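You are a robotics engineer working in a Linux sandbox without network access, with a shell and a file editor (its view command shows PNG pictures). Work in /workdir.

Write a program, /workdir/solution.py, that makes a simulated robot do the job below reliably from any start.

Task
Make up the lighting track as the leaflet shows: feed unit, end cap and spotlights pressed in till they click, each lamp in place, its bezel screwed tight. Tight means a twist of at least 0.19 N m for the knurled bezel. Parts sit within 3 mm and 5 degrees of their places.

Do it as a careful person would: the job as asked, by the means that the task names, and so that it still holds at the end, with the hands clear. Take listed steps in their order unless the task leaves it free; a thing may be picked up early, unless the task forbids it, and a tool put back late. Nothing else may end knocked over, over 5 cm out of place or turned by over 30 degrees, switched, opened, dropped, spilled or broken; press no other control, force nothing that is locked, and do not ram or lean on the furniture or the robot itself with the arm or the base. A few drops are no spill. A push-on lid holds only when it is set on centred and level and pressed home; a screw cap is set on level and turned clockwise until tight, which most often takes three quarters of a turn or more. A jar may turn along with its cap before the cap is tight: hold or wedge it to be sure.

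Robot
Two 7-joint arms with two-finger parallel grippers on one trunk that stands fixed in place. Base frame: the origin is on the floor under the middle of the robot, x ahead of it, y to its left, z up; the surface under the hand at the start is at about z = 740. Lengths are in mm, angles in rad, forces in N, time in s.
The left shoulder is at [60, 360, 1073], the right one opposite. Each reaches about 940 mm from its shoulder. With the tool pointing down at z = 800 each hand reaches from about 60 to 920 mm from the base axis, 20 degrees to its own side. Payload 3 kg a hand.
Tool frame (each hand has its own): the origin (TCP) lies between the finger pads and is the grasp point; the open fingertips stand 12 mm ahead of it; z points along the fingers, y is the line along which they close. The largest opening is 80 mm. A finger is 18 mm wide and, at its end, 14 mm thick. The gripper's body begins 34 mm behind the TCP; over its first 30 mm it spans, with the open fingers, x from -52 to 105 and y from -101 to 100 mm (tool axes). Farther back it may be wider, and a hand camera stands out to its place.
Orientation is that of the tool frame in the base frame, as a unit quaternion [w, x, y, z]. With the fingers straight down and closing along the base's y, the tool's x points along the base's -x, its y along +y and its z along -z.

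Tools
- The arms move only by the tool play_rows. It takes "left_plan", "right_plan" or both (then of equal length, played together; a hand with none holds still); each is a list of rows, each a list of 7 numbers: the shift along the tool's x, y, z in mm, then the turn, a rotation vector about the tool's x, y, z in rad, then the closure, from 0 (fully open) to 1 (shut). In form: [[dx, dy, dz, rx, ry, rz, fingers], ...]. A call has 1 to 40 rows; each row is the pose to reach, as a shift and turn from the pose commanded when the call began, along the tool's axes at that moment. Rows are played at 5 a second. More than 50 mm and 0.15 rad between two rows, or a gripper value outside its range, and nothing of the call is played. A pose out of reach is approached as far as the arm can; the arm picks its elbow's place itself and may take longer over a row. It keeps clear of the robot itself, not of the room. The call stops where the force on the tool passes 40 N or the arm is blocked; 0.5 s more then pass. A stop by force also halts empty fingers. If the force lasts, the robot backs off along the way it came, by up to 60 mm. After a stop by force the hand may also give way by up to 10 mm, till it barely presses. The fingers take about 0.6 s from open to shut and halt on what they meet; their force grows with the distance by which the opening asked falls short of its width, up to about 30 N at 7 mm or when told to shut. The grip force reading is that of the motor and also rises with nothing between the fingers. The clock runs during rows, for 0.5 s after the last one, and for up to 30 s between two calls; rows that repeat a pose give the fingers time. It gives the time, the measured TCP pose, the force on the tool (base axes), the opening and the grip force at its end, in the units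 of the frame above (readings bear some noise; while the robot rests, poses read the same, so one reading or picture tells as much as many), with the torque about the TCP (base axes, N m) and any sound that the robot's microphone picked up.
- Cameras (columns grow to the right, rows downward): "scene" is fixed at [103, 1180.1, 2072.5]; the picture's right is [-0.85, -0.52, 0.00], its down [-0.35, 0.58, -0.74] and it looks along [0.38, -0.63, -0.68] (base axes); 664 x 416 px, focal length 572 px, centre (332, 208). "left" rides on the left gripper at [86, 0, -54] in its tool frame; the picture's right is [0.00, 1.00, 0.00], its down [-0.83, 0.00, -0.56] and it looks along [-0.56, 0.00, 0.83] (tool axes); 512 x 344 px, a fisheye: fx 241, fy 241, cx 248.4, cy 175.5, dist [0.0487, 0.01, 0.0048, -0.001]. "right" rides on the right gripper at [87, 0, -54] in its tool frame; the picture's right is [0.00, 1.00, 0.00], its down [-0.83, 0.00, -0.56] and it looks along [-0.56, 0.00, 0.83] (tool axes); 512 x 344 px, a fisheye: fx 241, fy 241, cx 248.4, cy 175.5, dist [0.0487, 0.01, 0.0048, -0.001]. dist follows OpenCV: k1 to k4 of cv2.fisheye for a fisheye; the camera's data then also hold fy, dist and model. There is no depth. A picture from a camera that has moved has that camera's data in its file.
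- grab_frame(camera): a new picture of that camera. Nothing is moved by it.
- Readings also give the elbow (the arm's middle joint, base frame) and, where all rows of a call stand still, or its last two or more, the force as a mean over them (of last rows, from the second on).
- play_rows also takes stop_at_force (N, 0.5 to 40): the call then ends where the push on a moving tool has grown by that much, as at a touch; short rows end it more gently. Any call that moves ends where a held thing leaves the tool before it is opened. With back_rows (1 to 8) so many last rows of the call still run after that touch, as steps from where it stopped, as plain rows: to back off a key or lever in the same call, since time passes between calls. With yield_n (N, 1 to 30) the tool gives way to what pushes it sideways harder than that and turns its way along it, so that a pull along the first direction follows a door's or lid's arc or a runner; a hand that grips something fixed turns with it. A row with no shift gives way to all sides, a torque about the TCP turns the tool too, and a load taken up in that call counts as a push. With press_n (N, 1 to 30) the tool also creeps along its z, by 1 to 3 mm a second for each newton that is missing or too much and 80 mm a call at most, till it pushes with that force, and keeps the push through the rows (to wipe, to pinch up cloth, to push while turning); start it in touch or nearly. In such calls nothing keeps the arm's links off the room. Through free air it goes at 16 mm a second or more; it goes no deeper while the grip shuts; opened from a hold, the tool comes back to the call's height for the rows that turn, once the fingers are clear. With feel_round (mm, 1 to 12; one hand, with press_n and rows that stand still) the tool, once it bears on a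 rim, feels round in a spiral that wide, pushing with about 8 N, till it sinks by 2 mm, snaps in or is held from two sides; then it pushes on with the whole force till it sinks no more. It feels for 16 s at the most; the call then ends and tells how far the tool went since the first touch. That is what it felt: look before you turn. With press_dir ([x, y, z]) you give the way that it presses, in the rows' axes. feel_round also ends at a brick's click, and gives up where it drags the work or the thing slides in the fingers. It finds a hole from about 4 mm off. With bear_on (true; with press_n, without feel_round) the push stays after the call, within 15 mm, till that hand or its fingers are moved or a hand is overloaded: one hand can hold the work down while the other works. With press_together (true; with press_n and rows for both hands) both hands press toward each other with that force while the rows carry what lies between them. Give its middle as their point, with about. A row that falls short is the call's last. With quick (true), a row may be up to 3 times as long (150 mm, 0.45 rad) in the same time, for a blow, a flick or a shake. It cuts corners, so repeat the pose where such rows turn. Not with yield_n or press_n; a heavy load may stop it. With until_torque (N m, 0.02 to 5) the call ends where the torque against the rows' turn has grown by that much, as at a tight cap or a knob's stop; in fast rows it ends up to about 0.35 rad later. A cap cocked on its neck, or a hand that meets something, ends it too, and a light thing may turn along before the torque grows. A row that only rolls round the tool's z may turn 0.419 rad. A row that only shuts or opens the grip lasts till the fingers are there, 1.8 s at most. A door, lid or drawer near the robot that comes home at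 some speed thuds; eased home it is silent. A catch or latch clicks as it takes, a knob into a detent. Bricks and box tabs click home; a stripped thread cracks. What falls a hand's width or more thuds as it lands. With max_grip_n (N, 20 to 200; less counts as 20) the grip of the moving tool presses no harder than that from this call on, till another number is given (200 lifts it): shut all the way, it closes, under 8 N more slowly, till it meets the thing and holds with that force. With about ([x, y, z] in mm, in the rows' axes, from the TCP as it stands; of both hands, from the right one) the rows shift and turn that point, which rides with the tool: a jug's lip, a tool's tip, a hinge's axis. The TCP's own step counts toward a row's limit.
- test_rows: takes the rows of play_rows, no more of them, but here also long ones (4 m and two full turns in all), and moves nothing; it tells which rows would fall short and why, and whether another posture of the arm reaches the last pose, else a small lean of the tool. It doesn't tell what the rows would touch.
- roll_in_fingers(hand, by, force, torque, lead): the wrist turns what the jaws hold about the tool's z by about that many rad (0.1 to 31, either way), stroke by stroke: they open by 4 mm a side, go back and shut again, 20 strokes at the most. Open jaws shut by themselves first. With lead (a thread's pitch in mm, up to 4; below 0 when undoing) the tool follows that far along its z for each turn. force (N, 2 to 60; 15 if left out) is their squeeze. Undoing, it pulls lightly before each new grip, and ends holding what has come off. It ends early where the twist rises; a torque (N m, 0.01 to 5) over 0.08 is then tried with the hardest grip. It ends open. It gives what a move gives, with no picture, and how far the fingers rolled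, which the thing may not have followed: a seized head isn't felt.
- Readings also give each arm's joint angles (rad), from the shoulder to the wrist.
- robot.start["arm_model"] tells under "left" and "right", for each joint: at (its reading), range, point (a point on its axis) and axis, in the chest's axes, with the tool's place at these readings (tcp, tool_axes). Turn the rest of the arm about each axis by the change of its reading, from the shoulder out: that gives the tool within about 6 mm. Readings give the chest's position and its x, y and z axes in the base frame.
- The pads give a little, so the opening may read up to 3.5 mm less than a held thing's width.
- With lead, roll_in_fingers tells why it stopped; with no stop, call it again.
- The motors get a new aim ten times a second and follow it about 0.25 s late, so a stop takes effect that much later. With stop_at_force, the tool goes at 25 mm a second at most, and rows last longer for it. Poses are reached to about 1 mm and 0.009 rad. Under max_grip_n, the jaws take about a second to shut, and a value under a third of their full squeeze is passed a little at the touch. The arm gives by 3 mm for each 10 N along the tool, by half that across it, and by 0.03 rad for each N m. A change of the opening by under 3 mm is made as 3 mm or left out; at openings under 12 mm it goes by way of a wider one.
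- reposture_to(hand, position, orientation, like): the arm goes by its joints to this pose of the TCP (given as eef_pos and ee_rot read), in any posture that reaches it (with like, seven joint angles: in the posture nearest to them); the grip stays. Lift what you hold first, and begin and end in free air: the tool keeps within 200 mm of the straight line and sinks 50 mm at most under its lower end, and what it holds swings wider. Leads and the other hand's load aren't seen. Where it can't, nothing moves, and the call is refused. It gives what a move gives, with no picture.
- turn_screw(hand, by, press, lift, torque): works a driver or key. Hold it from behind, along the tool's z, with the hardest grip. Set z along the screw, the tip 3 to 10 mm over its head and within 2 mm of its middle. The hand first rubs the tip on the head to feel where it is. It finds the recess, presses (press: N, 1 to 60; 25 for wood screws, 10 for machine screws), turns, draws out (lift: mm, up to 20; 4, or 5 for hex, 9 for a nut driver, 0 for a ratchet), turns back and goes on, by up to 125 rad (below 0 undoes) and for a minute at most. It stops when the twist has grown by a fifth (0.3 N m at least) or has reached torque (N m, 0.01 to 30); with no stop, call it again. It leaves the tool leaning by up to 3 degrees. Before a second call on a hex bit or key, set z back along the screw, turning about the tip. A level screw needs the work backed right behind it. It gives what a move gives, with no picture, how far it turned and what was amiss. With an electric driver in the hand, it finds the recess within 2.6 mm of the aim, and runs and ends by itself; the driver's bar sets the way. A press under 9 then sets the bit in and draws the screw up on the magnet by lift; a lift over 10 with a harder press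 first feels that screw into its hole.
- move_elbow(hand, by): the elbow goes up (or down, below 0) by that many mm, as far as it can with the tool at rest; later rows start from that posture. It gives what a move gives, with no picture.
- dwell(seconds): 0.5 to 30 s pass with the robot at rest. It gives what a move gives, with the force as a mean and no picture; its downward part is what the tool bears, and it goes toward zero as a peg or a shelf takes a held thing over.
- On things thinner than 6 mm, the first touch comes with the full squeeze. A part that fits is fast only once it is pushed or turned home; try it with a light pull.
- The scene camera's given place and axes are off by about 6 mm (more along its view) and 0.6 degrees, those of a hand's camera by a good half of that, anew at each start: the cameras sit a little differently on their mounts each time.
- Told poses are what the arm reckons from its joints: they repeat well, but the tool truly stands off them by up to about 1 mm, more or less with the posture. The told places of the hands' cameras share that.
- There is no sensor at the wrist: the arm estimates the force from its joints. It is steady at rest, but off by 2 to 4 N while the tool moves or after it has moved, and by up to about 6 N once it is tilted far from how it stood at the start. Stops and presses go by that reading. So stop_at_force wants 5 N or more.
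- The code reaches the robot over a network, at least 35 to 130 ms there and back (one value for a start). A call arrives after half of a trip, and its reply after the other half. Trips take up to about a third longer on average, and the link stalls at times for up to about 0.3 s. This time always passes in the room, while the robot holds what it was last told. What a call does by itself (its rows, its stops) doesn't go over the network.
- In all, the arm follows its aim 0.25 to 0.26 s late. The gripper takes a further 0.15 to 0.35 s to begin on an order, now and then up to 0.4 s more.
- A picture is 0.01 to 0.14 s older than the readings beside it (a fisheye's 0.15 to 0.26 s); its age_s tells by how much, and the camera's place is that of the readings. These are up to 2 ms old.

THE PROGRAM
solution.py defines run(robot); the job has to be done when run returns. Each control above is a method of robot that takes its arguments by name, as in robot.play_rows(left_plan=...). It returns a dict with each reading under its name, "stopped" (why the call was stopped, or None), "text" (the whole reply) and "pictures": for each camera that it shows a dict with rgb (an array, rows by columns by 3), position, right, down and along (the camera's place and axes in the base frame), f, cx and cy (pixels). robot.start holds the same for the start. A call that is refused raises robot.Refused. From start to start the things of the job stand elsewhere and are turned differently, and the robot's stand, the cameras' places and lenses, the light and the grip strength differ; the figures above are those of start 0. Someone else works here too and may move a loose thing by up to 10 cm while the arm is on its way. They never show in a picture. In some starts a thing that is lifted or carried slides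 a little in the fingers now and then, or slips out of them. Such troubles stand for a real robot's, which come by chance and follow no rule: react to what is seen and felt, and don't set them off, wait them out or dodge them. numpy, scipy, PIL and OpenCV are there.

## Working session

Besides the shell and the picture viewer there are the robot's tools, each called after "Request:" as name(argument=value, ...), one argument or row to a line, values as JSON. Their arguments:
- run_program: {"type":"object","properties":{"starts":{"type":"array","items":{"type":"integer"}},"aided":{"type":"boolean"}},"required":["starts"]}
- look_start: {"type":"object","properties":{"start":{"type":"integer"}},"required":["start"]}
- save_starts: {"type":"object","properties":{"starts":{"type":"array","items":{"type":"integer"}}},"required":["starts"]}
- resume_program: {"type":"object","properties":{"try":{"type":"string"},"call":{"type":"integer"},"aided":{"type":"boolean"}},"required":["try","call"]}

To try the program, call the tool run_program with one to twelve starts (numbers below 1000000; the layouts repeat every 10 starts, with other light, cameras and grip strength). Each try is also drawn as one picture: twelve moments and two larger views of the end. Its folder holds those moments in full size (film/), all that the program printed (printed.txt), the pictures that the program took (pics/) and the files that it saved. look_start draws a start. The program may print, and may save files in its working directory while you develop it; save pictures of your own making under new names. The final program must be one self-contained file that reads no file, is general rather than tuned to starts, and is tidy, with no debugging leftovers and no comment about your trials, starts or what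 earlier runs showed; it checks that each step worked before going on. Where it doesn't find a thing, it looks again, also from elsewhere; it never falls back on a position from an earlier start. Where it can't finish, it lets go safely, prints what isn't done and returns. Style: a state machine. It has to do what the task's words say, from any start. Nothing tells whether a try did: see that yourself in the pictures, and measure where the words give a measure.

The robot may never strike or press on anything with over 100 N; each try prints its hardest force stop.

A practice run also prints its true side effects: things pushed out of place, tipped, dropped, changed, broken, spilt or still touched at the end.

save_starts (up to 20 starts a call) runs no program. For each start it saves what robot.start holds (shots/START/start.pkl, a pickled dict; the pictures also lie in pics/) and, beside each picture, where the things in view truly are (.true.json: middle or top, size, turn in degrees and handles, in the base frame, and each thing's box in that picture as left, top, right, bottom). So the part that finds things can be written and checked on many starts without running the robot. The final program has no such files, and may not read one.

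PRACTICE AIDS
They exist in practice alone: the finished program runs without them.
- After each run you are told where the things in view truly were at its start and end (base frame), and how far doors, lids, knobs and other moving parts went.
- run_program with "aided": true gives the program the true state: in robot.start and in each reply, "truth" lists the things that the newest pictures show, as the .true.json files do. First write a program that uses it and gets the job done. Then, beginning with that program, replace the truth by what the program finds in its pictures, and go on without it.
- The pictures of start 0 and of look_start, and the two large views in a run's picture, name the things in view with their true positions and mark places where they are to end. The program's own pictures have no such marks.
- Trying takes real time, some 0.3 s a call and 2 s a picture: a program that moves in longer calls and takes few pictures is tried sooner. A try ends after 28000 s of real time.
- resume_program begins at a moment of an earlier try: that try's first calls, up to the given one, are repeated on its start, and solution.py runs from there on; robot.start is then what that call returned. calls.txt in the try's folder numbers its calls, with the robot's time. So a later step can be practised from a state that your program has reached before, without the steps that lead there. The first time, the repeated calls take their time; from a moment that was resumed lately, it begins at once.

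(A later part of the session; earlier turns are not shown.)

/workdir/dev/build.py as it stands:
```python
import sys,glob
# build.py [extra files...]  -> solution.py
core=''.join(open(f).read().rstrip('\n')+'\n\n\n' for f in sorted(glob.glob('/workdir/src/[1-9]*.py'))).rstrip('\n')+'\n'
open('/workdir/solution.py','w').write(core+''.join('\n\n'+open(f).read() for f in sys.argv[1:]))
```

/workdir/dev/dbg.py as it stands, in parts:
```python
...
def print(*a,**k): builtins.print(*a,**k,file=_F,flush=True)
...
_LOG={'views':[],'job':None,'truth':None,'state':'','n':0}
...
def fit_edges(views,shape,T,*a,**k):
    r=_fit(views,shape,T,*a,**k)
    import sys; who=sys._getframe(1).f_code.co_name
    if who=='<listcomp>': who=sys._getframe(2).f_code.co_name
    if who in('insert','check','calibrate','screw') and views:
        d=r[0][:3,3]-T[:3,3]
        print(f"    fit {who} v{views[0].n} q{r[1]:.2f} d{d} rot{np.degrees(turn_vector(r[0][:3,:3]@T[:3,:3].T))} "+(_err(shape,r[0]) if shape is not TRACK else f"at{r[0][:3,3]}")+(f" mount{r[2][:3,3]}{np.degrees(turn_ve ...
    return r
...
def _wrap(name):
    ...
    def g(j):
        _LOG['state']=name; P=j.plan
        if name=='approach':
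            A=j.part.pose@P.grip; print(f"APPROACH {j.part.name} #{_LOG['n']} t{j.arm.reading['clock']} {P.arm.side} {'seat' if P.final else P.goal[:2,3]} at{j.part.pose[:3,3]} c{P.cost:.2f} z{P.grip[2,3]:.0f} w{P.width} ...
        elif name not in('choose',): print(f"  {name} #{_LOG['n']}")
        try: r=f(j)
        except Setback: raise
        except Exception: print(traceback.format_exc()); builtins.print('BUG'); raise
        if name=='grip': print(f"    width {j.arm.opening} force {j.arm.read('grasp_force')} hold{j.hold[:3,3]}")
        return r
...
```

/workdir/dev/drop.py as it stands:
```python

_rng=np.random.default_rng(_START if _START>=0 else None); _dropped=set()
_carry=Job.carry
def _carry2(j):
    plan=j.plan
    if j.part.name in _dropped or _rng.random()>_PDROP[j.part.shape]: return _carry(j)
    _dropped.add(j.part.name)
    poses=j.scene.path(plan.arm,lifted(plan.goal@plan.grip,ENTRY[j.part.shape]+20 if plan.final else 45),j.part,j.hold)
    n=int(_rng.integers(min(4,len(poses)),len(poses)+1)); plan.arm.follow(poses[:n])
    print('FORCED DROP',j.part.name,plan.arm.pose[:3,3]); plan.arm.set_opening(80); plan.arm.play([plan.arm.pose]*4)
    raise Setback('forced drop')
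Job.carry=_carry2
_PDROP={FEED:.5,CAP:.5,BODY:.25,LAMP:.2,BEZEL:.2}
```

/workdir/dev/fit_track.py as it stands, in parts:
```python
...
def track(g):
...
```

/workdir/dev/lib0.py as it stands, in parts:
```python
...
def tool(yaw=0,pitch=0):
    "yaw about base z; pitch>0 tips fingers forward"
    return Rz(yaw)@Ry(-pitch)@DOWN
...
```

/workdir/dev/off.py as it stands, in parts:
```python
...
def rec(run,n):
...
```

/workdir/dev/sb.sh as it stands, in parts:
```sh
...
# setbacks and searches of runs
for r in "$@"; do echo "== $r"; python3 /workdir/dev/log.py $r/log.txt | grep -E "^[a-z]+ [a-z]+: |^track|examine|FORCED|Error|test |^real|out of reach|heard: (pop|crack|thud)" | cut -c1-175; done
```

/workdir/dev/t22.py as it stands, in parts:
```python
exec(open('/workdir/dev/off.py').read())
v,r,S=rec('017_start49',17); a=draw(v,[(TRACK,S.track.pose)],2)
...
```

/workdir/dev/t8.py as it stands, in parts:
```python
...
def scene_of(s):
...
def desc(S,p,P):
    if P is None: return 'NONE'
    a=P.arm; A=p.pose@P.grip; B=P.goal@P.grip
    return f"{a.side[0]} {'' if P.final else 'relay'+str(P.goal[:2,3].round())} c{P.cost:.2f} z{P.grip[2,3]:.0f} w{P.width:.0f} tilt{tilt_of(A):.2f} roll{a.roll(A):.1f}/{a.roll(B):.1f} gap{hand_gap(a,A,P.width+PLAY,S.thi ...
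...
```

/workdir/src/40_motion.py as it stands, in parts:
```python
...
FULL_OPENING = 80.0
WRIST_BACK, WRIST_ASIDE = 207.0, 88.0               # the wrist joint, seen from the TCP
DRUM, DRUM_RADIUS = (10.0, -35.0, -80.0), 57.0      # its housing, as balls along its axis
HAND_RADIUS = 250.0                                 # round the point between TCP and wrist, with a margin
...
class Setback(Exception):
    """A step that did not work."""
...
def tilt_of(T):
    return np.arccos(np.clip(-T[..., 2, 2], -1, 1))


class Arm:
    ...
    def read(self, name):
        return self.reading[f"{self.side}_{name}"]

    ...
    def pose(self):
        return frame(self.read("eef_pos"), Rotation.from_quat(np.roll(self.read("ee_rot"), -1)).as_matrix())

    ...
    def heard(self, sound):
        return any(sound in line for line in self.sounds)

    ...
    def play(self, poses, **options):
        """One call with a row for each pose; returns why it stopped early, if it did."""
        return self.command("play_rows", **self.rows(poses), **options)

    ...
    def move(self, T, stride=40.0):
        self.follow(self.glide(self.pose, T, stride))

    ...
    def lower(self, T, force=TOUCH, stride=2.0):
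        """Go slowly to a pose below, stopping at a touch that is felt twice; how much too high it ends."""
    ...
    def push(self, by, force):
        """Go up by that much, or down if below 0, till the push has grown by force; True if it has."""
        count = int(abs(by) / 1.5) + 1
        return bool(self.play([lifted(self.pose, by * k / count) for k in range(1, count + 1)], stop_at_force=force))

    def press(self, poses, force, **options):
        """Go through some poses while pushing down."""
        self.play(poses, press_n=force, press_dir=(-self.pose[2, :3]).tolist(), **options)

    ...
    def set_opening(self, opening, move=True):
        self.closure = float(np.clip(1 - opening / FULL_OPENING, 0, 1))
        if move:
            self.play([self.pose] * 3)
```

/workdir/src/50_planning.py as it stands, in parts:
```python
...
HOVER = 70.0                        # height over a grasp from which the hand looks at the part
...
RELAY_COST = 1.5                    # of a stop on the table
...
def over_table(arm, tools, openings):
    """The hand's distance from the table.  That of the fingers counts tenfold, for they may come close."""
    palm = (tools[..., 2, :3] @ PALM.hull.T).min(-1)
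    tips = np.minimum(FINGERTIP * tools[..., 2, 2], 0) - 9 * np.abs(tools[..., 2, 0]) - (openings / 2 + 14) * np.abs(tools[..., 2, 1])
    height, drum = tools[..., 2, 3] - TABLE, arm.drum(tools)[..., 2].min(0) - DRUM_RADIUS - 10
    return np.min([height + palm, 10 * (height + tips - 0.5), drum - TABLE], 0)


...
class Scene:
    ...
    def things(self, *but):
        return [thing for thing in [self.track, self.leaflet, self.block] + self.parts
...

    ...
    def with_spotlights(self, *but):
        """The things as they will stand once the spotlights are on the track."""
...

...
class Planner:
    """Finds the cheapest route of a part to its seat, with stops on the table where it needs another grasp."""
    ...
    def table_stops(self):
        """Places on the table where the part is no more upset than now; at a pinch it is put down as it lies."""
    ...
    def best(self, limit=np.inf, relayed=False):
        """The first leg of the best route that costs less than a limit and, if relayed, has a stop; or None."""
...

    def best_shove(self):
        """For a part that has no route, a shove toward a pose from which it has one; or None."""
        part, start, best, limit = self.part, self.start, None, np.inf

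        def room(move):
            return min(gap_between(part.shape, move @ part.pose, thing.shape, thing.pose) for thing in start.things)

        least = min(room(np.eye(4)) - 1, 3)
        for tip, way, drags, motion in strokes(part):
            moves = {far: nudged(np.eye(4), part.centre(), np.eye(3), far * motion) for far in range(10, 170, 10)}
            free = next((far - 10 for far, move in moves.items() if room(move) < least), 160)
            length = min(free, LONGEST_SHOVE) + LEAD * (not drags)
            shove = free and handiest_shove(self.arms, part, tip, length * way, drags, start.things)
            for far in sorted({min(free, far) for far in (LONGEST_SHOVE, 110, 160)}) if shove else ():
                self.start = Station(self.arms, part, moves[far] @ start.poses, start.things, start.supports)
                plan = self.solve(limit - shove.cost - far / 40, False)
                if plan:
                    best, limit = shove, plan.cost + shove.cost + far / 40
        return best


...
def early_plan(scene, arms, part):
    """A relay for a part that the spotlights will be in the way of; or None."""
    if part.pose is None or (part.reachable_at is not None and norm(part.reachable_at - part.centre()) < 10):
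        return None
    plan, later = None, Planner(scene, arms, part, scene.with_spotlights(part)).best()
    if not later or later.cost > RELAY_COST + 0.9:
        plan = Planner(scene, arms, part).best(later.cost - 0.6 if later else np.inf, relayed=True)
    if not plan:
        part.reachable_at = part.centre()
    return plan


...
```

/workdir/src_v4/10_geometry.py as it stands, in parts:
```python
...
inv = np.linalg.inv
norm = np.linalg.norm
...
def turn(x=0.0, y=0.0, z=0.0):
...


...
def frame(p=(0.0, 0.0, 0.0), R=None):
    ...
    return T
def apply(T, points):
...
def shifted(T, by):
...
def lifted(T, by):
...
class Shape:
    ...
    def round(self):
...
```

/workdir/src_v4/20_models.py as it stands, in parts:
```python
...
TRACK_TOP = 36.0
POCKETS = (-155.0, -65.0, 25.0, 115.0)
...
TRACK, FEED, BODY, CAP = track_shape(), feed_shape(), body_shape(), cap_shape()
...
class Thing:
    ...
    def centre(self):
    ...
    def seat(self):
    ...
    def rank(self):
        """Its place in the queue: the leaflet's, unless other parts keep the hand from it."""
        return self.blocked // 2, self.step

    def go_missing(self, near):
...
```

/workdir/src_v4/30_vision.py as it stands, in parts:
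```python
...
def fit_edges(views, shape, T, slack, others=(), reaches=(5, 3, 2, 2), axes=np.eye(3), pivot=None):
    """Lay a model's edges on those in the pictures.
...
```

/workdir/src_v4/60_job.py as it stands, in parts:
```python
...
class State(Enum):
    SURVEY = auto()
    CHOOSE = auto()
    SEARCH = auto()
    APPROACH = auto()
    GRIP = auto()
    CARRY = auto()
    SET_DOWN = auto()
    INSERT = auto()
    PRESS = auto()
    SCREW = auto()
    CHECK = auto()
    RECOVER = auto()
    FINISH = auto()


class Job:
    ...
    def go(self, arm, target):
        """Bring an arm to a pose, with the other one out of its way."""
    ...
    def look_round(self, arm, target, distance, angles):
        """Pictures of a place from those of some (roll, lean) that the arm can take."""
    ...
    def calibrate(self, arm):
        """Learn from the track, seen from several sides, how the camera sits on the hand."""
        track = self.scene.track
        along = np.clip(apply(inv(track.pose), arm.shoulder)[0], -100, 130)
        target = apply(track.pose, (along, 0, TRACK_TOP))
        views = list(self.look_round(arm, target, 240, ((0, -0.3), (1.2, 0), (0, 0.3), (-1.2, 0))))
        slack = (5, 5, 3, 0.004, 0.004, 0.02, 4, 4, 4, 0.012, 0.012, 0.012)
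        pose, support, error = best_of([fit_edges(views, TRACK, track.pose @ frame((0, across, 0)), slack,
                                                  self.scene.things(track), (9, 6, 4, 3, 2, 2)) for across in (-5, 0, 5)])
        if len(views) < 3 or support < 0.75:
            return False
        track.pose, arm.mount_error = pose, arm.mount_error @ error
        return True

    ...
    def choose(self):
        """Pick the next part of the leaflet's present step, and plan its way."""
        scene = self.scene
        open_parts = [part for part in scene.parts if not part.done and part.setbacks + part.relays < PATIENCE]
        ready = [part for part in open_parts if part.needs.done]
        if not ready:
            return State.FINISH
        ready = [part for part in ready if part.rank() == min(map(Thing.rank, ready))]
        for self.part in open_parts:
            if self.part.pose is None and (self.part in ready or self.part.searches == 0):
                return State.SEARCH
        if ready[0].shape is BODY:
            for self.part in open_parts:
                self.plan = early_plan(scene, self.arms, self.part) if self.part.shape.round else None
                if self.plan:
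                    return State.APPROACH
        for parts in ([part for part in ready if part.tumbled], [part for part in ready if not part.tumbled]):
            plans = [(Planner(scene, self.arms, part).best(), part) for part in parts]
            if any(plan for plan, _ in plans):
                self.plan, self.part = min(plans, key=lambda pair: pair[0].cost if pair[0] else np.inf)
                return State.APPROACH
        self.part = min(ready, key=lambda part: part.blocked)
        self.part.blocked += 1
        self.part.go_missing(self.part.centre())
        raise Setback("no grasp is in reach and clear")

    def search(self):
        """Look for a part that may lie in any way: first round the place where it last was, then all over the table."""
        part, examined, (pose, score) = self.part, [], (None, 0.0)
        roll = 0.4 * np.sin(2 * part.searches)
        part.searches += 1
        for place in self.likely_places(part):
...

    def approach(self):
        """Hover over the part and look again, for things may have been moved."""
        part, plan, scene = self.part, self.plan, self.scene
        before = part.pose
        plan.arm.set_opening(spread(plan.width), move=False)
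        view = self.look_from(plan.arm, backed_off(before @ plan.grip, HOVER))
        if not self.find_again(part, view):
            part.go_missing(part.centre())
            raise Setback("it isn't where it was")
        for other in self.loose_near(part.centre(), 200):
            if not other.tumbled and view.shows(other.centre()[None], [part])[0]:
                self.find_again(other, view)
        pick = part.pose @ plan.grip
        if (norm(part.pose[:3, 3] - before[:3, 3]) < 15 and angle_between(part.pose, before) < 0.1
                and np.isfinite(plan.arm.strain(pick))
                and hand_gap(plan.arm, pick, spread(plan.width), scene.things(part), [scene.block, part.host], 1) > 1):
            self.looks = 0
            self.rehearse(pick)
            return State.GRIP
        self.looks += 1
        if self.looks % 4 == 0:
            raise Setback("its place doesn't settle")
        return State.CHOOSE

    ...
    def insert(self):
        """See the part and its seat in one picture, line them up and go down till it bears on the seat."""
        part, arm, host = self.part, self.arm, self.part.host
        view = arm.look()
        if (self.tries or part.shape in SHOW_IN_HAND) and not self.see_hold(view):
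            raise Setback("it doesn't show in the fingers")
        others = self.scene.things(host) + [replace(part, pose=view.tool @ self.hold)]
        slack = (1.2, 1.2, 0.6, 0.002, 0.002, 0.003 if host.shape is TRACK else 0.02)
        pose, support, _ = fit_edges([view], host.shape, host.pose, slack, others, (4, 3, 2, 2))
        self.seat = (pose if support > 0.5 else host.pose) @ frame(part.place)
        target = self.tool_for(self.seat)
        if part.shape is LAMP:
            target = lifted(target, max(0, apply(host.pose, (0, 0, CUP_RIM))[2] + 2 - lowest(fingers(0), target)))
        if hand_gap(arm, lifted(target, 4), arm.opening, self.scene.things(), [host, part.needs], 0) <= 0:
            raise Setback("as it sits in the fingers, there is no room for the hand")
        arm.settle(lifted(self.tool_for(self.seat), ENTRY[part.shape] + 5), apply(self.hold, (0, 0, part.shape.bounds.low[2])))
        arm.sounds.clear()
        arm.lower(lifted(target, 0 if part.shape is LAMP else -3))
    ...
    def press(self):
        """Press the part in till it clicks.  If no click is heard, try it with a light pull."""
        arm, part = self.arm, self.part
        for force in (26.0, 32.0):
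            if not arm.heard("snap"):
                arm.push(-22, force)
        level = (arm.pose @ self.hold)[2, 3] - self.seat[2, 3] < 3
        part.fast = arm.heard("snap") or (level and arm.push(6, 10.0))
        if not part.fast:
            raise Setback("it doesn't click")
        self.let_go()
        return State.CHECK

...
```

```bash
cd /workdir; python3 - <<'E'
def sub(f,a,b):
    s=open(f).read(); assert s.count(a)==1,(f,a,s.count(a)); open(f,'w').write(s.replace(a,b))
M,P,J='src/40_motion.py','src/50_planning.py','src/60_job.py'
sub(M,'-80.0), 57.0 ','-80.0), 54.0 ')
sub(P,'DRUM_RADIUS - 10','DRUM_RADIUS - 15')
sub(P,'''    plan, later = None, Planner(scene, arms, part, scene.with_spotlights(part)).best()
    if not later or later.cost > RELAY_COST + 0.9:
        plan = Planner(scene, arms, part).best(later.cost - 0.6 if later else np.inf, relayed=True)
''','''    along, behind, _ = apply(inv(scene.track.pose), part.centre())
    plan = later = None
    if behind < 0 or abs(along) > 290:
        later = Planner(scene, arms, part, scene.with_spotlights(part)).best()
    if not later or later.cost > RELAY_COST:
        plan = Planner(scene, arms, part).best(later.cost + 0.1 if later else np.inf, relayed=True)
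''')
sub(J,'''    SEARCH = auto()
''','''    SEARCH = auto()
    SHOVE = auto()
''')
sub(J,'''        self.part.blocked += 1
        self.part.go_missing(self.part.centre())
        raise Setback("no grasp is in reach and clear")
''','''        self.part.blocked += 1
        self.plan = Planner(scene, self.arms, self.part).best_shove()
        if self.plan:
            return State.SHOVE
        self.part.blocked += 1
        self.part.setbacks += 4
        self.part.go_missing(self.part.centre())
        raise Setback("no grasp is in reach and clear")
''')
sub(J,'''    def approach(self):''','''    def shove(self):
        """Push or drag a part that no grasp can take, with the fingers shut."""
        part, plan, arm = self.part, self.plan, self.plan.arm
        arm.set_opening(0, move=False)
        self.go(arm, lifted(plan.start, HOVER))
        part.go_missing(part.centre() + plan.shift / 2)
        part.relays += 1
        if arm.lower(lifted(plan.start, -8 * plan.drags), 8.0, 3.0) > 10 + 10 * plan.drags:
            raise Setback("the fingers met something")
        stroke = [shifted(arm.pose, share * plan.shift) for share in np.linspace(0, 1, 24)]
        if plan.drags:
            arm.press(stroke, 10.0)
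        else:
            arm.play(stroke, stop_at_force=14.0)
        arm.move(lifted(shifted(arm.pose, -0.1 * plan.shift), HOVER), 20.0)
        arm.set_opening(FULL_OPENING, move=False)
        return State.CHOOSE

    def approach(self):''')
sub(P,'''        part, start, best, limit = self.part, self.start, None, np.inf
''','''        part, start, best, limit = self.part, self.start, None, np.inf
        self.stops = list(self.table_stops())
''')
sub('src/20_models.py','return self.blocked // 2, self.step','return self.blocked // 4, self.step')
E
awk '/APPROACH end cap/{f=1} /APPROACH .* spotlight/{f=0} f' runs/017_start50/log.txt | cut -c1-190 | head -75
```

```text
APPROACH end cap #46 t136.9 right seat at[698.5 -70.1 755. ] c0.19 z14 w35.4 tilt0.00/0.00 roll0.7/1.1 up1.00/1.00 cpu41
    judge end cap v16 q0.88 d[1.1 0.9 0. ] err[ 0.9  0.2 -0.2] yaw0.4 tilt0.0/0
  grip #50
    #52 r play [8.0] z768.6 F[1.4, 0.6, 3.0] Mz0.24 w51.2 g0.1
    width 35.3 force 30.9 hold[-4.  -0.  13.6]
  carry #53
  insert #54
    fit insert v17 q0.98 d[0.8 0.6 0.8] rot[0. 0. 0.] at[725.5 150.2 740.7]
    #57 r play [6.0] z789.7 F[-0.3, 0.4, 2.8] Mz0.17 w35.3 g31.8 | stopped in row 14 (right hand): the force on the tool changed by as much as was asked; the commanded pose now lies on the r
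    #58 r play [6.0] z789.6 F[-0.8, 1.2, 7.0] Mz0.16 w35.3 g30.9
  press #58
    #59 r play [26.0] z789.7 F[-2.1, 1.0, 6.2] Mz0.13 w35.3 g30.7 | stopped in row 11 (right hand): the force on the tool changed by as much as was asked; the commanded pose now lies on the 
    #60 r play [32.0] z789.7 F[-3.2, 1.5, 5.1] Mz0.26 w35.3 g30.6 | stopped in row 14 (right hand): the force on the tool changed by as much as was asked; the commanded pose now lies on the 
    #61 r play [10.0] z794.6 F[0.2, 1.5, -1.7] Mz-0.05 w35.3 g30.8
end cap: it doesn't click
  recover #61
  carry #62
  insert #63
    held v18 q0.77 d[-0.1  0.1  0.2] rot[-0.  -0.1  0.3] err[-0.   0.  -0.2] yaw-0.1 tilt0.3/0
    fit insert v18 q0.98 d[0.8 0.7 0.8] rot[ 0. -0.  0.] at[725.6 150.3 740.7]
    #67 r play [6.0] z790.2 F[1.6, 1.0, 2.4] Mz0.14 w35.3 g31.1 | stopped in row 13 (right hand): the force on the tool changed by as much as was asked; the commanded pose now lies on the ro
    #68 r play [6.0] z790.0 F[0.7, 1.4, 6.5] Mz0.14 w35.3 g31.1
  press #68
    #69 r play [26.0] z789.2 F[1.2, 0.5, 5.1] Mz0.23 w35.3 g30.6 | stopped in row 11 (right hand): the force on the tool changed by as much as was asked; the commanded pose now lies on the r
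    #70 r play [32.0] z789.2 F[1.5, 0.6, 5.9] Mz0.16 w35.3 g30.8 | stopped in row 13 (right hand): the force on the tool changed by as much as was asked; the commanded pose now lies on the r
    #71 r play [10.0] z793.0 F[7.6, 3.8, -1.8] Mz-0.02 w35.3 g30.9
end cap: it doesn't click
  recover #71
  carry #72
  set_down #73
    #74 r play [6.0] z769.0 F[1.2, 0.4, -0.5] Mz0.24 w35.3 g31.0 | stopped in row 27 (right hand): the force on the tool changed by as much as was asked; the commanded pose now lies on the r
    #75 r play [6.0] z768.9 F[1.5, 0.9, -0.9] Mz0.28 w35.3 g30.5 | stopped in row 4 (right hand): the force on the tool changed by as much as was asked; the commanded pose now lies on the ro
  search #77
    examine end cap v20-23 near[560.  96. 765.] q0.87 [559.4  98.1 753.4] err[-0.6 -0.9 -0.6] yaw-0.1 tilt0.4/0 cpu41
APPROACH end cap #89 t236.6 right seat at[559.4 102.1 754.6] c0.15 z14 w30.6 tilt0.01/0.00 roll-0.7/-0.4 up1.00/1.00 cpu84
    judge end cap v24 q0.89 d[1.4 1.3 0. ] err[ 0.8  0.3 -0.6] yaw1.0 tilt0.4/0
  grip #93
    #95 r play [8.0] z768.5 F[1.9, -0.7, 1.4] Mz0.31 w46.2 g0.1
    width 30.4 force 30.8 hold[ 0.   3.9 14.1]
  carry #96
  insert #97
    fit insert v25 q0.95 d[1.2 0.6 1. ] rot[-0. -0.  0.] at[725.9 150.2 740.9]
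    #101 r play [6.0] z790.0 F[-0.2, 0.6, 0.7] Mz0.15 w30.4 g31.3 | stopped in row 14 (right hand): the force on the tool changed by as much as was asked; the commanded pose now lies on the 
    #102 r play [6.0] z789.9 F[-0.5, 0.3, 4.2] Mz0.14 w30.4 g30.9
  press #102
    #103 r play [26.0] z789.0 F[-0.4, -0.1, 3.3] Mz0.05 w30.4 g30.9 | stopped in row 11 (right hand): the force on the tool changed by as much as was asked; the commanded pose now lies on th
    #104 r play [32.0] z789.2 F[-2.5, -1.4, 4.9] Mz0.15 w30.4 g31.2 | stopped in row 12 (right hand): the force on the tool changed by as much as was asked; the commanded pose now lies on th
    #105 r play [10.0] z794.1 F[-0.3, 0.8, -0.9] Mz-0.19 w30.4 g31.1
end cap: it doesn't click
  recover #105
  carry #106
  insert #107
    held v26 q0.70 d[ 0.5 -0.2 -0.2] rot[ 0.  -0.2 -0.2] err[0.8 0.1 0.2] yaw0.4 tilt0.4/0
    fit insert v26 q0.92 d[1.2 0.4 0.9] rot[-0.1 -0.   0. ] at[725.9 149.9 740.8]
    #112 r play [6.0] z790.2 F[0.8, 0.5, 1.2] Mz0.13 w30.4 g31.2 | stopped in row 13 (right hand): the force on the tool changed by as much as was asked; the commanded pose now lies on the r
    #113 r play [6.0] z790.0 F[0.3, 0.4, 4.5] Mz0.1 w30.4 g31.0
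  press #113
    #114 r play [26.0] z788.9 F[-0.4, -0.3, 3.8] Mz0.27 w30.4 g30.6 | heard: snap | stopped in row 10 (right hand): the force on the tool changed by as much as was asked; the commanded pose 
  check #115
    fit check v27 q0.88 d[ 0.5  0.5 -1.4] rot[-0.1  0.1  0.2] err[1.2 0.5 0.2] yaw0.2 tilt0.1/0
APPROACH gold bezel #117 t318.3 left [520.  80.] at[876.2  16.1 740. ] c5.20 z26 w56.0 tilt0.71/0.71 roll-3.1/0.0 up1.00/1.00 cpu106
    judge gold bezel v28 q0.91 d[ 0.6 -0.6  0. ] err[-0.2 -0.5  0.4] tilt0.0/0
  grip #122
    #124 l play [8.0] z765.6 F[0.9, 2.9, 0.9] Mz-0.32 w72.3 g0.0
    width 54.5 force 31.1 hold[-13.1  -0.1  22.6]
  carry #125
  set_down #127
    held v29 q0.82 d[ 0.2 -0.5  0.6] rot[ 0.   0.2 -0. ] err[-0.6 -0.6 -0.8] tilt0.3/0
    #129 l play [6.0] z765.9 F[-4.9, -0.5, 1.1] Mz-0.21 w54.5 g30.1 | stopped in row 26 (left hand): the force on the tool changed by as much as was asked; the commanded pose now lies on the
    #130 l play [6.0] z765.9 F[-4.5, -1.0, 1.0] Mz-0.16 w54.5 g30.3 | stopped in row 2 (left hand): the force on the tool changed by as much as was asked; the commanded pose now lies on the 
```

```bash
cd /workdir; sed -n '56,60p' runs/017_start50/calls.txt | cut -c1-160; cat > solution.py <<'E'
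import numpy as np
def run(robot):
    def go(tag,rows,**k):
        try: r=robot.play_rows(right_plan=[list(map(float,x))+[1.0] for x in rows],**k)
        except robot.Refused as e: print(tag,'refused',str(e)[:200]); return False
        snap='snap' in r['text']
        print(tag,r['right_eef_pos'],r['right_wrist_force'],r['right_moment'],'SNAP' if snap else '',(r['stopped'] or '')[:90]); return snap
    Z=[0]*6
    print(robot.start['right_eef_pos'],robot.start['right_wrist_force'])
    if go('push26',[[0,0,1.47*k,0,0,0] for k in range(1,16)],stop_at_force=26): return
    if go('press30',[Z]*12,press_n=30): return
    if go('yield',[Z]*12,press_n=30,yield_n=2): return
    if go('feel',[Z]*8,press_n=30,feel_round=2): return
    if go('wiggle',[[1.5*np.cos(a),1.5*np.sin(a),0,0,0,0] for a in np.arange(16)*np.pi/6]+[Z],press_n=30): return
    if go('rock',[[0,0,0,.04*np.cos(a),.04*np.sin(a),0] for a in np.arange(16)*np.pi/6]+[Z],press_n=30): return
E
```

```text
56 157.8 s play_rows
57 161.1 s play_rows
58 162.3 s play_rows
59 165.2 s play_rows
60 168.5 s play_rows
```

Request:
resume_program(
  try="017_start50",
  call=58,
  aided=true,
)

```text
start 50: the program ran to its end; ended at 174 s after 4 calls; force stops 0; side effects: lt end is still touched; picture: runs/019_start50/film.png
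truly, at the start (base frame, mm): lamp module middle [658.0, -232.0, 756.0], turned -94.0 degrees; lamp module middle [677.0, -299.0, 756.0], turned -120.0 degrees; lamp module middle [612.0, -39.0, 756.0], turned -120.0 degrees; track feed unit middle [815.0, 389.0, 778.0], turned -90.0 degrees; track end cap middle [697.0, -73.0, 754.0], turned -115.0 degrees; spotlight body middle [901.0, 485.0, 806.0], turned -90.0 degrees; knurled bezel middle [786.0, -325.0, 754.0], turned -93.0 degrees; spotlight body middle [815.0, 485.0, 806.0], turned -90.0 degrees; knurled bezel middle [758.0, -174.0, 754.0], turned -96.0 degrees; spotlight body middle [901.0, 389.0, 806.0], turned -90.0 degrees; knurled bezel middle [877.0, 16.0, 754.0], turned -73.0 degrees
truly, at the end (base frame, mm): lamp module middle [658.0, -232.0, 756.0], turned -94.0 degrees; lamp module middle [677.0, -299.0, 756.0], turned -120.0 degrees; lamp module middle [612.0, -39.0, 756.0], turned -120.0 degrees; track feed unit middle [725.0, 305.0, 792.0], turned -90.0 degrees; track end cap middle [725.0, -40.0, 774.0], turned -89.0 degrees; spotlight body middle [901.0, 485.0, 806.0], turned -90.0 degrees; knurled bezel middle [786.0, -325.0, 754.0], turned -93.0 degrees; spotlight body middle [815.0, 485.0, 806.0], turned -90.0 degrees; knurled bezel middle [758.0, -174.0, 754.0], turned -96.0 degrees; spotlight body middle [901.0, 389.0, 806.0], turned -90.0 degrees; knurled bezel middle [877.0, 16.0, 754.0], turned -73.0 degrees; leaflet middle [1075.0, 84.0, 873.0], turned -90.0 degrees
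[725.6, -39.2, 789.8] [-0.8, 1.2, 7.0]
push26 [726.0, -39.1, 789.9] [-2.1, 1.0, 6.2] [-0.01, -0.28, 0.13]  stopped in row 11 (right hand): the force on the tool changed by as much as was asked; the
press30 [725.8, -39.0, 788.8] [-11.5, -2.7, 30.8] [-0.11, 0.5, 0.07]  
yield [725.3, -39.0, 790.1] [-1.6, 2.0, 29.5] [-0.18, 0.34, 0.03]  
feel [724.3, -39.2, 788.5] [3.2, 1.4, -0.1] [-0.06, 0.07, 0.0] SNAP stopped in row 8 (right hand): it sank and bears again, or is held from two sides; the com
```

```bash
cd /workdir; python3 - <<'E'
def sub(f,a,b):
    s=open(f).read(); assert s.count(a)==1,(f,a,s.count(a)); open(f,'w').write(s.replace(a,b))
J='src/60_job.py'
sub(J,'''        """Press the part in till it clicks.  If no click is heard, try it with a light pull."""
        arm, part = self.arm, self.part
        for force in (26.0, 32.0):
            if not arm.heard("snap"):
                arm.push(-22, force)
''','''        """Press the part in till it clicks, feeling for the middle if need be.  If no click is heard, pull lightly."""
        arm, part = self.arm, self.part
        for force in (26.0, 32.0):
            if not arm.heard("snap"):
                arm.push(-22, force)
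            if not arm.heard("snap"):
                arm.press([arm.pose] * 8, 30.0, feel_round=2)
''')
E
for s in 44 45 46 47 48 49 50 51 52 53 56 58; do echo -n "$s: "; grep "fit calibrate" runs/017_start$s/log.txt | python3 -c "
import sys,re
L=[l for l in sys.stdin]
for i in range(0,len(L),3):
    q=[float(re.search(r' q([\d.]+)',l)[1]) for l in L[i:i+3]]; l=L[i+q.index(max(q))]
    print(q,re.search(r'at\[.*',l)[0],end=' | ')
print()"; done
```

```text
44: [0.93, 0.93, 0.73] at[725.3 151.  741.6] mount[-0.5  2.8 -2.3][-0.1  0.6  0.3] | [0.94, 0.94, 0.94] at[725.3 150.7 740. ] mount[ 2.1 -2.4  2.7][-0.2 -0.2 -0.2] | 
45: [0.73, 0.91, 0.91] at[725.1 150.  740.5] mount[-1.3 -0.8  2.3][0.  0.  0.1] | [0.94, 0.94, 0.94] at[726.2 150.6 739.8] mount[2.7 1.3 2.9][ 0.2  0.1 -0.3] | 
46: [0.64, 0.94, 0.94] at[726.6 350.4 741.3] mount[-0.2 -0.7 -1.6][ 0.4 -0.2  0.3] | [0.93, 0.93, 0.93] at[725.2 349.1 740.5] mount[ 0.8  2.  -1.7][ 0.3 -0.1  0.1] | 
47: [0.66, 0.91, 0.91] at[723.1 149.4 737.1] mount[ 5.5 -0.3 -2.4][-0.   0.1 -0.1] | [0.7, 0.96, 0.96] at[724.7 150.  738.8] mount[ 0.1 -2.1  1.7][-0.3  0.2  0. ] | 
48: [0.55, 0.94, 0.95] at[725.2 151.  739.4] mount[ 2.6 -1.8  5.2][ 0.1  0.  -0.1] | [0.94, 0.94, 0.94] at[724.7 149.4 738.6] mount[2.8 0.3 2.1][-0.  -0.1 -0. ] | 
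49: [0.93, 0.93, 0.93] at[725.1 149.4 740.9] mount[-1.  -0.4  0.1][-0.1  0.2 -0.2] | [0.94, 0.94, 0.94] at[723. 150. 739.] mount[ 2.3 -1.5  2.7][ 0.1 -0.4  0.3] | 
50: [0.93, 0.93, 0.93] at[726.  149.9 741. ] mount[-3.  -3.   2.5][-0.2 -0.2 -0. ] | [0.95, 0.94, 0.94] at[724.8 149.6 739.9] mount[-0.2  1.1 -8.4][-0.3  0.3  0.3] | 
51: [0.66, 0.94, 0.94] at[726.  150.3 740.3] mount[-1.   2.5  2.1][-0.1  0.5  0.1] | [0.93, 0.93, 0.93] at[726.3 149.7 740.7] mount[-0.9  0.6  3. ][-0.1 -0.  -0. ] | 
52: [0.56, 0.92, 0.92] at[725.5 149.7 740.3] mount[-4.  -0.5  0.5][-0.3  0.2 -0.2] | [0.94, 0.94, 0.68] at[725.1 148.9 738.6] mount[-1.7  1.  -2.9][-0.3  0.2 -0.1] | 
53: [0.53, 0.58, 0.92] at[725.5 248.9 739.9] mount[-1.9 -1.  -1.9][-0.3  0.2 -0.1] | [0.94, 0.94, 0.53] at[724.  249.6 740.3] mount[0.8 3.6 0.3][-0.4  0.1  0.7] | 
56: [0.51, 0.94, 0.94] at[724.4 348.9 740.8] mount[-0.7  0.2  1.5][ 0.2  0.  -0. ] | [0.95, 0.95, 0.95] at[724.4 350.  740.4] mount[-1.4 -1.4  7.8][-0.2 -0.1  0.1] | 
58: [0.93, 0.93, 0.93] at[725.2 149.3 740.2] mount[-2.   2.6  8.9][-0.1  0.3  0. ] | [0.95, 0.95, 0.7] at[725.5 148.5 740.5] mount[-1.6  2.9  0.7][-0.1 -0.  -0. ] | 
```

```bash
cd /workdir; export OMP_NUM_THREADS=1 OPENBLAS_NUM_THREADS=1; cat > dev/t29.py <<'E'
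exec(open('/workdir/dev/off.py').read())
import re
out={'T':[], 'B':[]}
for run in sorted(glob.glob('/workdir/runs/017_*')):
    run=run.split('/')[-1]; s=int(run.split('start')[1]); Y={3:250,6:350}.get(s%10,150)
    for n in re.findall(r'fit insert v(\d+)',open(f'/workdir/runs/{run}/log.txt').read()):
        v,r,S=rec(run,int(n)); P=r['P']; host=P.host; others=S.things(host)+[replace(P,pose=v.tool@r['hold'])]
        slack=(1.2,1.2,.6,.002,.002,.003 if host.shape is TRACK else .02)
        true=frame((725,Y,740),turn(z=-np.pi/2))@frame(P.place if host.shape is TRACK else np.add(host.place,P.place))
        fits=[fit_edges([v],host.shape,host.pose,slack,others,re_)[:2] for re_ in((4,3,2,2),(8,5,3,2,2))]
        e=[(f[0]@frame(P.place))[:3,3]-true[:3,3] for f in fits]
        out['T' if host.shape is TRACK else 'B'].append([*e[0],fits[0][1],*e[1],fits[1][1]])
        if norm(e[0]-e[1])>.5 or fits[0][1]<.7: print(run,n,P.name,r['side'],e[0],round(fits[0][1],2),e[1],round(fits[1][1],2))
for k,x in out.items(): x=np.array(x); print(k,len(x),x.mean(0),x.std(0))
E
timeout 500 python3 dev/t29.py
```

```text
017_start49 17 end cap left [-4.39  0.67 -0.7 ] 0.34 [-0.04  0.59 -0.18] 0.92
017_start52 40 gold bezel right [ 1.38 -0.04 -1.42] 0.74 [ 1.66  0.23 -1.05] 0.85
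T 62 [-0.1  -0.22 -0.05  0.91 -0.03 -0.22 -0.04  0.92] [0.8  0.73 0.77 0.08 0.59 0.73 0.77 0.03]
B 69 [ 0.42 -0.26 -0.51  0.87  0.43 -0.26 -0.5   0.87] [0.62 0.83 0.75 0.04 0.62 0.83 0.74 0.03]
```

```bash
cd /workdir; python3 - <<'E'
def sub(f,a,b):
    s=open(f).read(); assert s.count(a)==1,(f,a,s.count(a)); open(f,'w').write(s.replace(a,b))
J='src/60_job.py'
sub(J,'''        target = apply(track.pose, (along, 0, TRACK_TOP))
        views = list(self.look_round(arm, target, 240, ((0, -0.3), (1.2, 0), (0, 0.3), (-1.2, 0))))
''','''        near, far = apply(track.pose, [(along, 0, TRACK_TOP), (along - np.copysign(200, along), 0, TRACK_TOP)])
        views = [*self.look_round(arm, near, 240, ((0, -0.3), (1.2, 0), (0, 0.3), (-1.2, 0))),
                 *self.look_round(arm, far, 240, ((-1.2, 0), (0, 0)))]
''')
sub(J,'slack, others, (4, 3, 2, 2))\n        self.seat','slack, others, (8, 5, 3, 2, 2))\n        self.seat')
s=open('dev/dbg.py').read()
s=s.replace("""        elif name not in('choose',)""","""        elif name=='shove': print(f"SHOVE {j.part.name} #{_LOG['n']} {P.arm.side} at{j.part.centre()} axis{j.part.pose[:3,2]} from{P.start[:3,3]} by{P.shift} drag{P.drags} c{P.cost:.2f} tilt{tilt_of(P.start):.2f}")
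        elif name not in('choose',)""")
s=s.replace("""mount{r[2][:3,3]}""","""yaw{np.degrees(np.arctan2(r[0][1,0],r[0][0,0]))+90:.2f} mount{r[2][:3,3]}""")
open('dev/dbg.py','w').write(s)
E
sed -i 's/examine|FORCED/examine|SHOVE|FORCED/' dev/sb.sh; cat dev/log.py | head -20
export OMP_NUM_THREADS=1 OPENBLAS_NUM_THREADS=1; sed -n '26,60p' dev/t8.py; (timeout 570 python3 dev/t8.py 10 11 12 13 14 > /tmp/a.txt 2>&1 &  timeout 570 python3 dev/t8.py 15 16 17 18 19 > /tmp/b.txt 2>&1; wait); cat /tmp/a.txt /tmp/b.txt | grep -E "==|relay|NONE|early|Error" | cut -c1-130
```

```text
import sys,re
for l in open(sys.argv[1]):
    l=re.sub(r' \| stops so far: [^|\n]*','',l.rstrip())
    if re.search(r'play \[\] [^|]*$',l): continue
    l=re.sub(r'stopped in row (\d+) \(\w+ hand\): the force on the tool changed by.*',r'TOUCH \1',l)
    print(l[:190])
if __name__=='__main__':
  for s in map(int,sys.argv[1:]):
    arms,S=scene_of(s); print('==',s)
    for step in range(1,6):
        todo=[p for p in S.parts if p.step==step]
        if step==3:
            for p in S.parts:
                if p.step>3:
                    t0=time.time(); P=early_plan(S,arms,p)
                    if P: print('EARLY',p.name,desc(S,p,P),f'[{time.time()-t0:.1f}]'); p.pose=P.goal
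        todo.sort(key=lambda p:norm(p.pose[:2,3]-arms[0].shoulder[:2]))
        for p in todo:
            t0=time.time(); P=Planner(S,arms,p).best(); out=''; c=P.cost-1.5*(not P.final) if P else 9
            if P and not P.final:
                out=desc(S,p,P)+' -> '; p.pose=P.goal; P=Planner(S,arms,p).best()
            if c>.8 or time.time()-t0>3: print(f'{p.name:16}',out+desc(S,p,P),f'[{time.time()-t0:.1f}]',flush=True)
            p.pose=p.seat(); p.done=True
== 10
EARLY orange lamp r relay[ 600. -180.] c3.19 z26 w38 tilt0.00 roll-0.7/-0.1 gap18/30 [8.8]
EARLY pink lamp r relay[560. 100.] c3.12 z26 w38 tilt0.00 roll0.0/0.0 gap30/30 [4.4]
EARLY black bezel r relay[540. 260.] c1.98 z18 w56 tilt0.08 roll0.0/0.0 gap30/30 [2.5]
EARLY white bezel r relay[ 500. -100.] c1.80 z18 w56 tilt0.00 roll0.0/-0.0 gap17/24 [2.0]
EARLY gold bezel l relay[580. 420.] c5.34 z26 w56 tilt0.71 roll-3.1/0.0 gap24/24 [5.9]
== 11
EARLY pink lamp r relay[560.  20.] c3.16 z26 w38 tilt0.00 roll0.4/0.0 gap17/30 [7.0]
EARLY black bezel r relay[560. 180.] c1.80 z18 w56 tilt0.00 roll-0.0/-0.0 gap30/30 [3.0]
EARLY white bezel r relay[ 500. -260.] c1.91 z18 w56 tilt0.00 roll0.6/0.0 gap17/30 [8.6]
EARLY gold bezel r relay[ 680. -280.] c1.90 z18 w56 tilt0.08 roll-0.0/0.0 gap16/30 [1.1]
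== 12
EARLY pink lamp r relay[ 540. -220.] c3.27 z26 w38 tilt0.00 roll0.0/-0.0 gap30/30 [4.0]
EARLY black bezel r relay[560. 140.] c1.81 z18 w56 tilt0.00 roll0.6/0.0 gap14/30 [3.8]
EARLY white bezel r relay[500.  20.] c1.95 z18 w56 tilt0.00 roll0.0/-0.1 gap23/26 [4.0]
EARLY gold bezel r relay[ 680. -280.] c2.06 z18 w56 tilt0.08 roll-0.1/0.0 gap17/30 [2.2]
== 13
EARLY black bezel r relay[560. 100.] c1.72 z18 w56 tilt0.00 roll0.1/0.0 gap13/30 [2.1]
EARLY white bezel r relay[500. -60.] c2.03 z18 w56 tilt0.08 roll0.1/0.1 gap18/30 [3.9]
EARLY gold bezel r relay[560. 260.] c2.92 z26 w56 tilt0.24 roll-0.1/0.0 gap14/30 [3.3]
== 14
EARLY pink lamp r relay[ 520. -200.] c3.32 z26 w38 tilt0.00 roll0.0/0.1 gap30/30 [3.6]
EARLY black bezel r relay[540.  60.] c1.76 z18 w56 tilt0.00 roll0.1/-0.1 gap16/30 [2.2]
EARLY white bezel r relay[540. 220.] c1.82 z18 w56 tilt0.00 roll0.5/0.0 gap17/30 [3.9]
EARLY gold bezel r relay[ 680. -300.] c2.05 z18 w56 tilt0.08 roll-0.0/0.0 gap17/30 [1.3]
== 15
EARLY orange lamp r relay[560.  20.] c3.12 z26 w38 tilt0.00 roll-0.1/0.0 gap27/30 [5.1]
EARLY pink lamp r relay[580. 160.] c3.31 z26 w38 tilt0.00 roll0.0/-0.0 gap30/30 [4.8]
EARLY black bezel r relay[ 540. -240.] c2.14 z18 w56 tilt0.00 roll-0.3/0.0 gap14/30 [4.8]
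EARLY white bezel r relay[ 500. -100.] c1.86 z18 w56 tilt0.00 roll0.2/-0.0 gap17/27 [3.2]
EARLY gold bezel r relay[ 680. -300.] c2.20 z18 w56 tilt0.08 roll0.0/0.0 gap21/30 [1.8]
== 16
EARLY black bezel r relay[540. 240.] c1.93 z18 w56 tilt0.08 roll0.0/0.0 gap19/30 [2.5]
EARLY gold bezel l relay[540. 400.] c3.47 z23 w56 tilt0.47 roll0.0/0.0 gap15/15 [8.3]
== 17
EARLY pink lamp r relay[580.   0.] c3.17 z26 w38 tilt0.00 roll-0.0/0.0 gap30/30 [5.7]
EARLY black bezel r relay[560. 160.] c1.74 z18 w56 tilt0.00 roll0.0/-0.0 gap18/30 [2.7]
EARLY white bezel r relay[ 500. -260.] c1.85 z18 w56 tilt0.00 roll-0.0/0.0 gap23/30 [2.4]
EARLY gold bezel r relay[ 680. -280.] c1.78 z18 w56 tilt0.00 roll-0.7/0.0 gap14/30 [3.0]
== 18
EARLY orange lamp r relay[560.   0.] c3.12 z26 w38 tilt0.00 roll0.0/0.0 gap22/30 [4.3]
EARLY pink lamp r relay[ 500. -220.] c3.27 z26 w38 tilt0.00 roll0.1/-0.0 gap30/30 [3.9]
EARLY black bezel r relay[560. 160.] c4.58 z28 w56 tilt0.55 roll-0.1/-0.0 gap11/11 [10.1]
EARLY white bezel r relay[ 500. -100.] c2.05 z18 w56 tilt0.00 roll0.0/-0.0 gap23/29 [3.8]
EARLY gold bezel r relay[ 680. -280.] c1.90 z18 w56 tilt0.00 roll-0.1/0.0 gap15/30 [1.6]
== 19
EARLY orange lamp r relay[560.  40.] c3.12 z26 w38 tilt0.00 roll-0.0/-0.0 gap26/30 [4.0]
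EARLY black bezel r relay[560. 200.] c2.71 z26 w56 tilt0.24 roll-0.1/-0.1 gap17/30 [7.0]
EARLY white bezel r relay[ 500. -260.] c1.80 z18 w56 tilt0.00 roll-0.0/0.0 gap18/30 [2.4]
EARLY gold bezel r relay[ 680. -300.] c1.76 z18 w56 tilt0.00 roll-0.4/0.0 gap22/30 [1.8]
```

```bash
cd /workdir; export OMP_NUM_THREADS=1 OPENBLAS_NUM_THREADS=1; cat > dev/t30.py <<'E'
exec(open('/workdir/dev/t8.py').read().split("if __name__")[0])
for s in map(int,sys.argv[1:]):
    arms,S=scene_of(s); print('==',s)
    for p in S.parts:
        if p.step<3: p.pose=p.seat(); p.done=True
    for p in S.parts:
        if p.step>3:
            pn=Planner(S,arms,p,S.with_spotlights(p)); P=pn.best()
            print(p.name,p.centre()[:2].round(),apply(inv(S.track.pose),p.centre())[:2].round(),desc(S,p,P),'start',pn.start.costs.min().round(2),'seat',pn.seat.costs.min().round(2))
E
timeout 300 python3 dev/t30.py 10 11
```

```text
== 10
orange lamp [ 658. -232.] [382. -67.] r relay[ 600. -180.] c3.19 z26 w38 tilt0.00 roll-0.7/-0.1 gap18/30 start 0.04 seat 1.56
pink lamp [ 677. -299.] [449. -48.] r relay[ 540. -160.] c3.16 z26 w38 tilt0.00 roll-0.5/-0.0 gap15/30 start 0.03 seat 1.56
green lamp [612. -39.] [ 189. -113.] r  c1.62 z28 w38 tilt0.00 roll-0.0/-0.0 gap30/30 start 0.0 seat 1.55
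black bezel [ 786. -325.] [475.  61.] r relay[560. 140.] c1.70 z18 w56 tilt0.00 roll0.0/0.0 gap30/30 start 0.0 seat 0.04
white bezel [ 758. -174.] [324.  33.] r relay[540. 100.] c1.70 z18 w56 tilt0.00 roll0.0/0.0 gap17/30 start 0.0 seat 0.04
gold bezel [877.  16.] [134. 152.] NONE start inf seat 0.0
== 11
orange lamp [ 594. -140.] [ 290. -131.] l  c1.62 z28 w38 tilt0.00 roll0.0/-0.0 gap30/30 start 0.0 seat 1.56
pink lamp [ 701. -229.] [379. -24.] r relay[560.  20.] c3.16 z26 w38 tilt0.00 roll0.4/0.0 gap17/30 start 0.01 seat 1.56
green lamp [675. -68.] [218. -50.] r  c1.67 z28 w38 tilt0.00 roll0.6/-0.0 gap16/30 start 0.0 seat 1.55
black bezel [ 728. -318.] [468.   3.] r relay[540.  20.] c1.71 z18 w56 tilt0.00 roll-0.2/-0.0 gap14/30 start 0.0 seat 0.04
white bezel [ 703. -146.] [296. -22.] r relay[540.  20.] c1.76 z18 w56 tilt0.00 roll0.6/-0.0 gap17/30 start 0.05 seat 0.04
gold bezel [ 808. -136.] [286.  83.] r  c0.35 z26 w56 tilt0.00 roll-0.0/-0.0 gap18/30 start 0.09 seat 0.01
```

```bash
cd /workdir; python3 - <<'E'
def sub(f,a,b):
    s=open(f).read(); assert s.count(a)==1,(f,a,s.count(a)); open(f,'w').write(s.replace(a,b))
sub('src/50_planning.py','''    plan = later = None
    if behind < 0 or abs(along) > 290:
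        later = Planner(scene, arms, part, scene.with_spotlights(part)).best()
    if not later or later.cost > RELAY_COST:
        plan = Planner(scene, arms, part).best(later.cost + 0.1 if later else np.inf, relayed=True)
''','''    shut_in = behind > 0 and abs(along - POCKETS[2]) < 255
    plan, later = None, None if shut_in else Planner(scene, arms, part, scene.with_spotlights(part)).best()
    if not later or later.cost > RELAY_COST + 0.9:
        plan = Planner(scene, arms, part).best(later.cost - 0.6 if later else np.inf, relayed=True)
''')
E
export OMP_NUM_THREADS=1 OPENBLAS_NUM_THREADS=1; (timeout 570 python3 dev/t8.py 10 11 12 13 14 > /tmp/a.txt 2>&1 &  timeout 570 python3 dev/t8.py 15 16 17 18 19 > /tmp/b.txt 2>&1; wait); cat /tmp/a.txt /tmp/b.txt | grep -E "==|EARLY|NONE|Error" | cut -c1-130
python3 dev/build.py dev/dbg.py dev/drop.py; grep -n "_PDROP=" solution.py
```

```text
== 10
EARLY gold bezel l relay[520.  80.] c5.30 z26 w56 tilt0.71 roll-3.1/0.0 gap24/24 [8.1]
== 11
== 12
EARLY gold bezel r relay[540.  80.] c2.05 z18 w56 tilt0.08 roll-0.1/0.0 gap17/30 [4.7]
== 13
EARLY gold bezel r relay[560. 100.] c3.09 z26 w56 tilt0.24 roll-0.1/0.0 gap10/30 [4.7]
== 14
EARLY gold bezel r relay[540.  60.] c2.33 z28 w56 tilt0.00 roll0.5/-0.1 gap13/30 [3.8]
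== 15
EARLY gold bezel r relay[540.  20.] c2.19 z18 w56 tilt0.08 roll0.0/-0.0 gap14/30 [3.0]
== 16
EARLY gold bezel l relay[540. 240.] c3.46 z23 w56 tilt0.47 roll0.0/-0.0 gap15/15 [12.3]
== 17
EARLY gold bezel r relay[560.  20.] c1.77 z18 w56 tilt0.00 roll-0.7/0.0 gap14/30 [4.0]
== 18
EARLY gold bezel r relay[560.  20.] c1.89 z18 w56 tilt0.00 roll-0.1/0.0 gap15/30 [2.6]
== 19
EARLY gold bezel r relay[540.  60.] c1.75 z18 w56 tilt0.00 roll-0.4/-0.1 gap18/30 [2.4]
2022:_PDROP={FEED:.5,CAP:.5,BODY:.25,LAMP:.2,BEZEL:.2}
```

```bash
cd /workdir; sed -i 's/^_PDROP=.*/_PDROP={FEED:.3,CAP:.3,BODY:.45,LAMP:.12,BEZEL:.12}/' dev/drop.py; python3 dev/build.py dev/dbg.py dev/drop.py; python3 -c "import ast;ast.parse(open('solution.py').read())"
```

```text
(no output)
```

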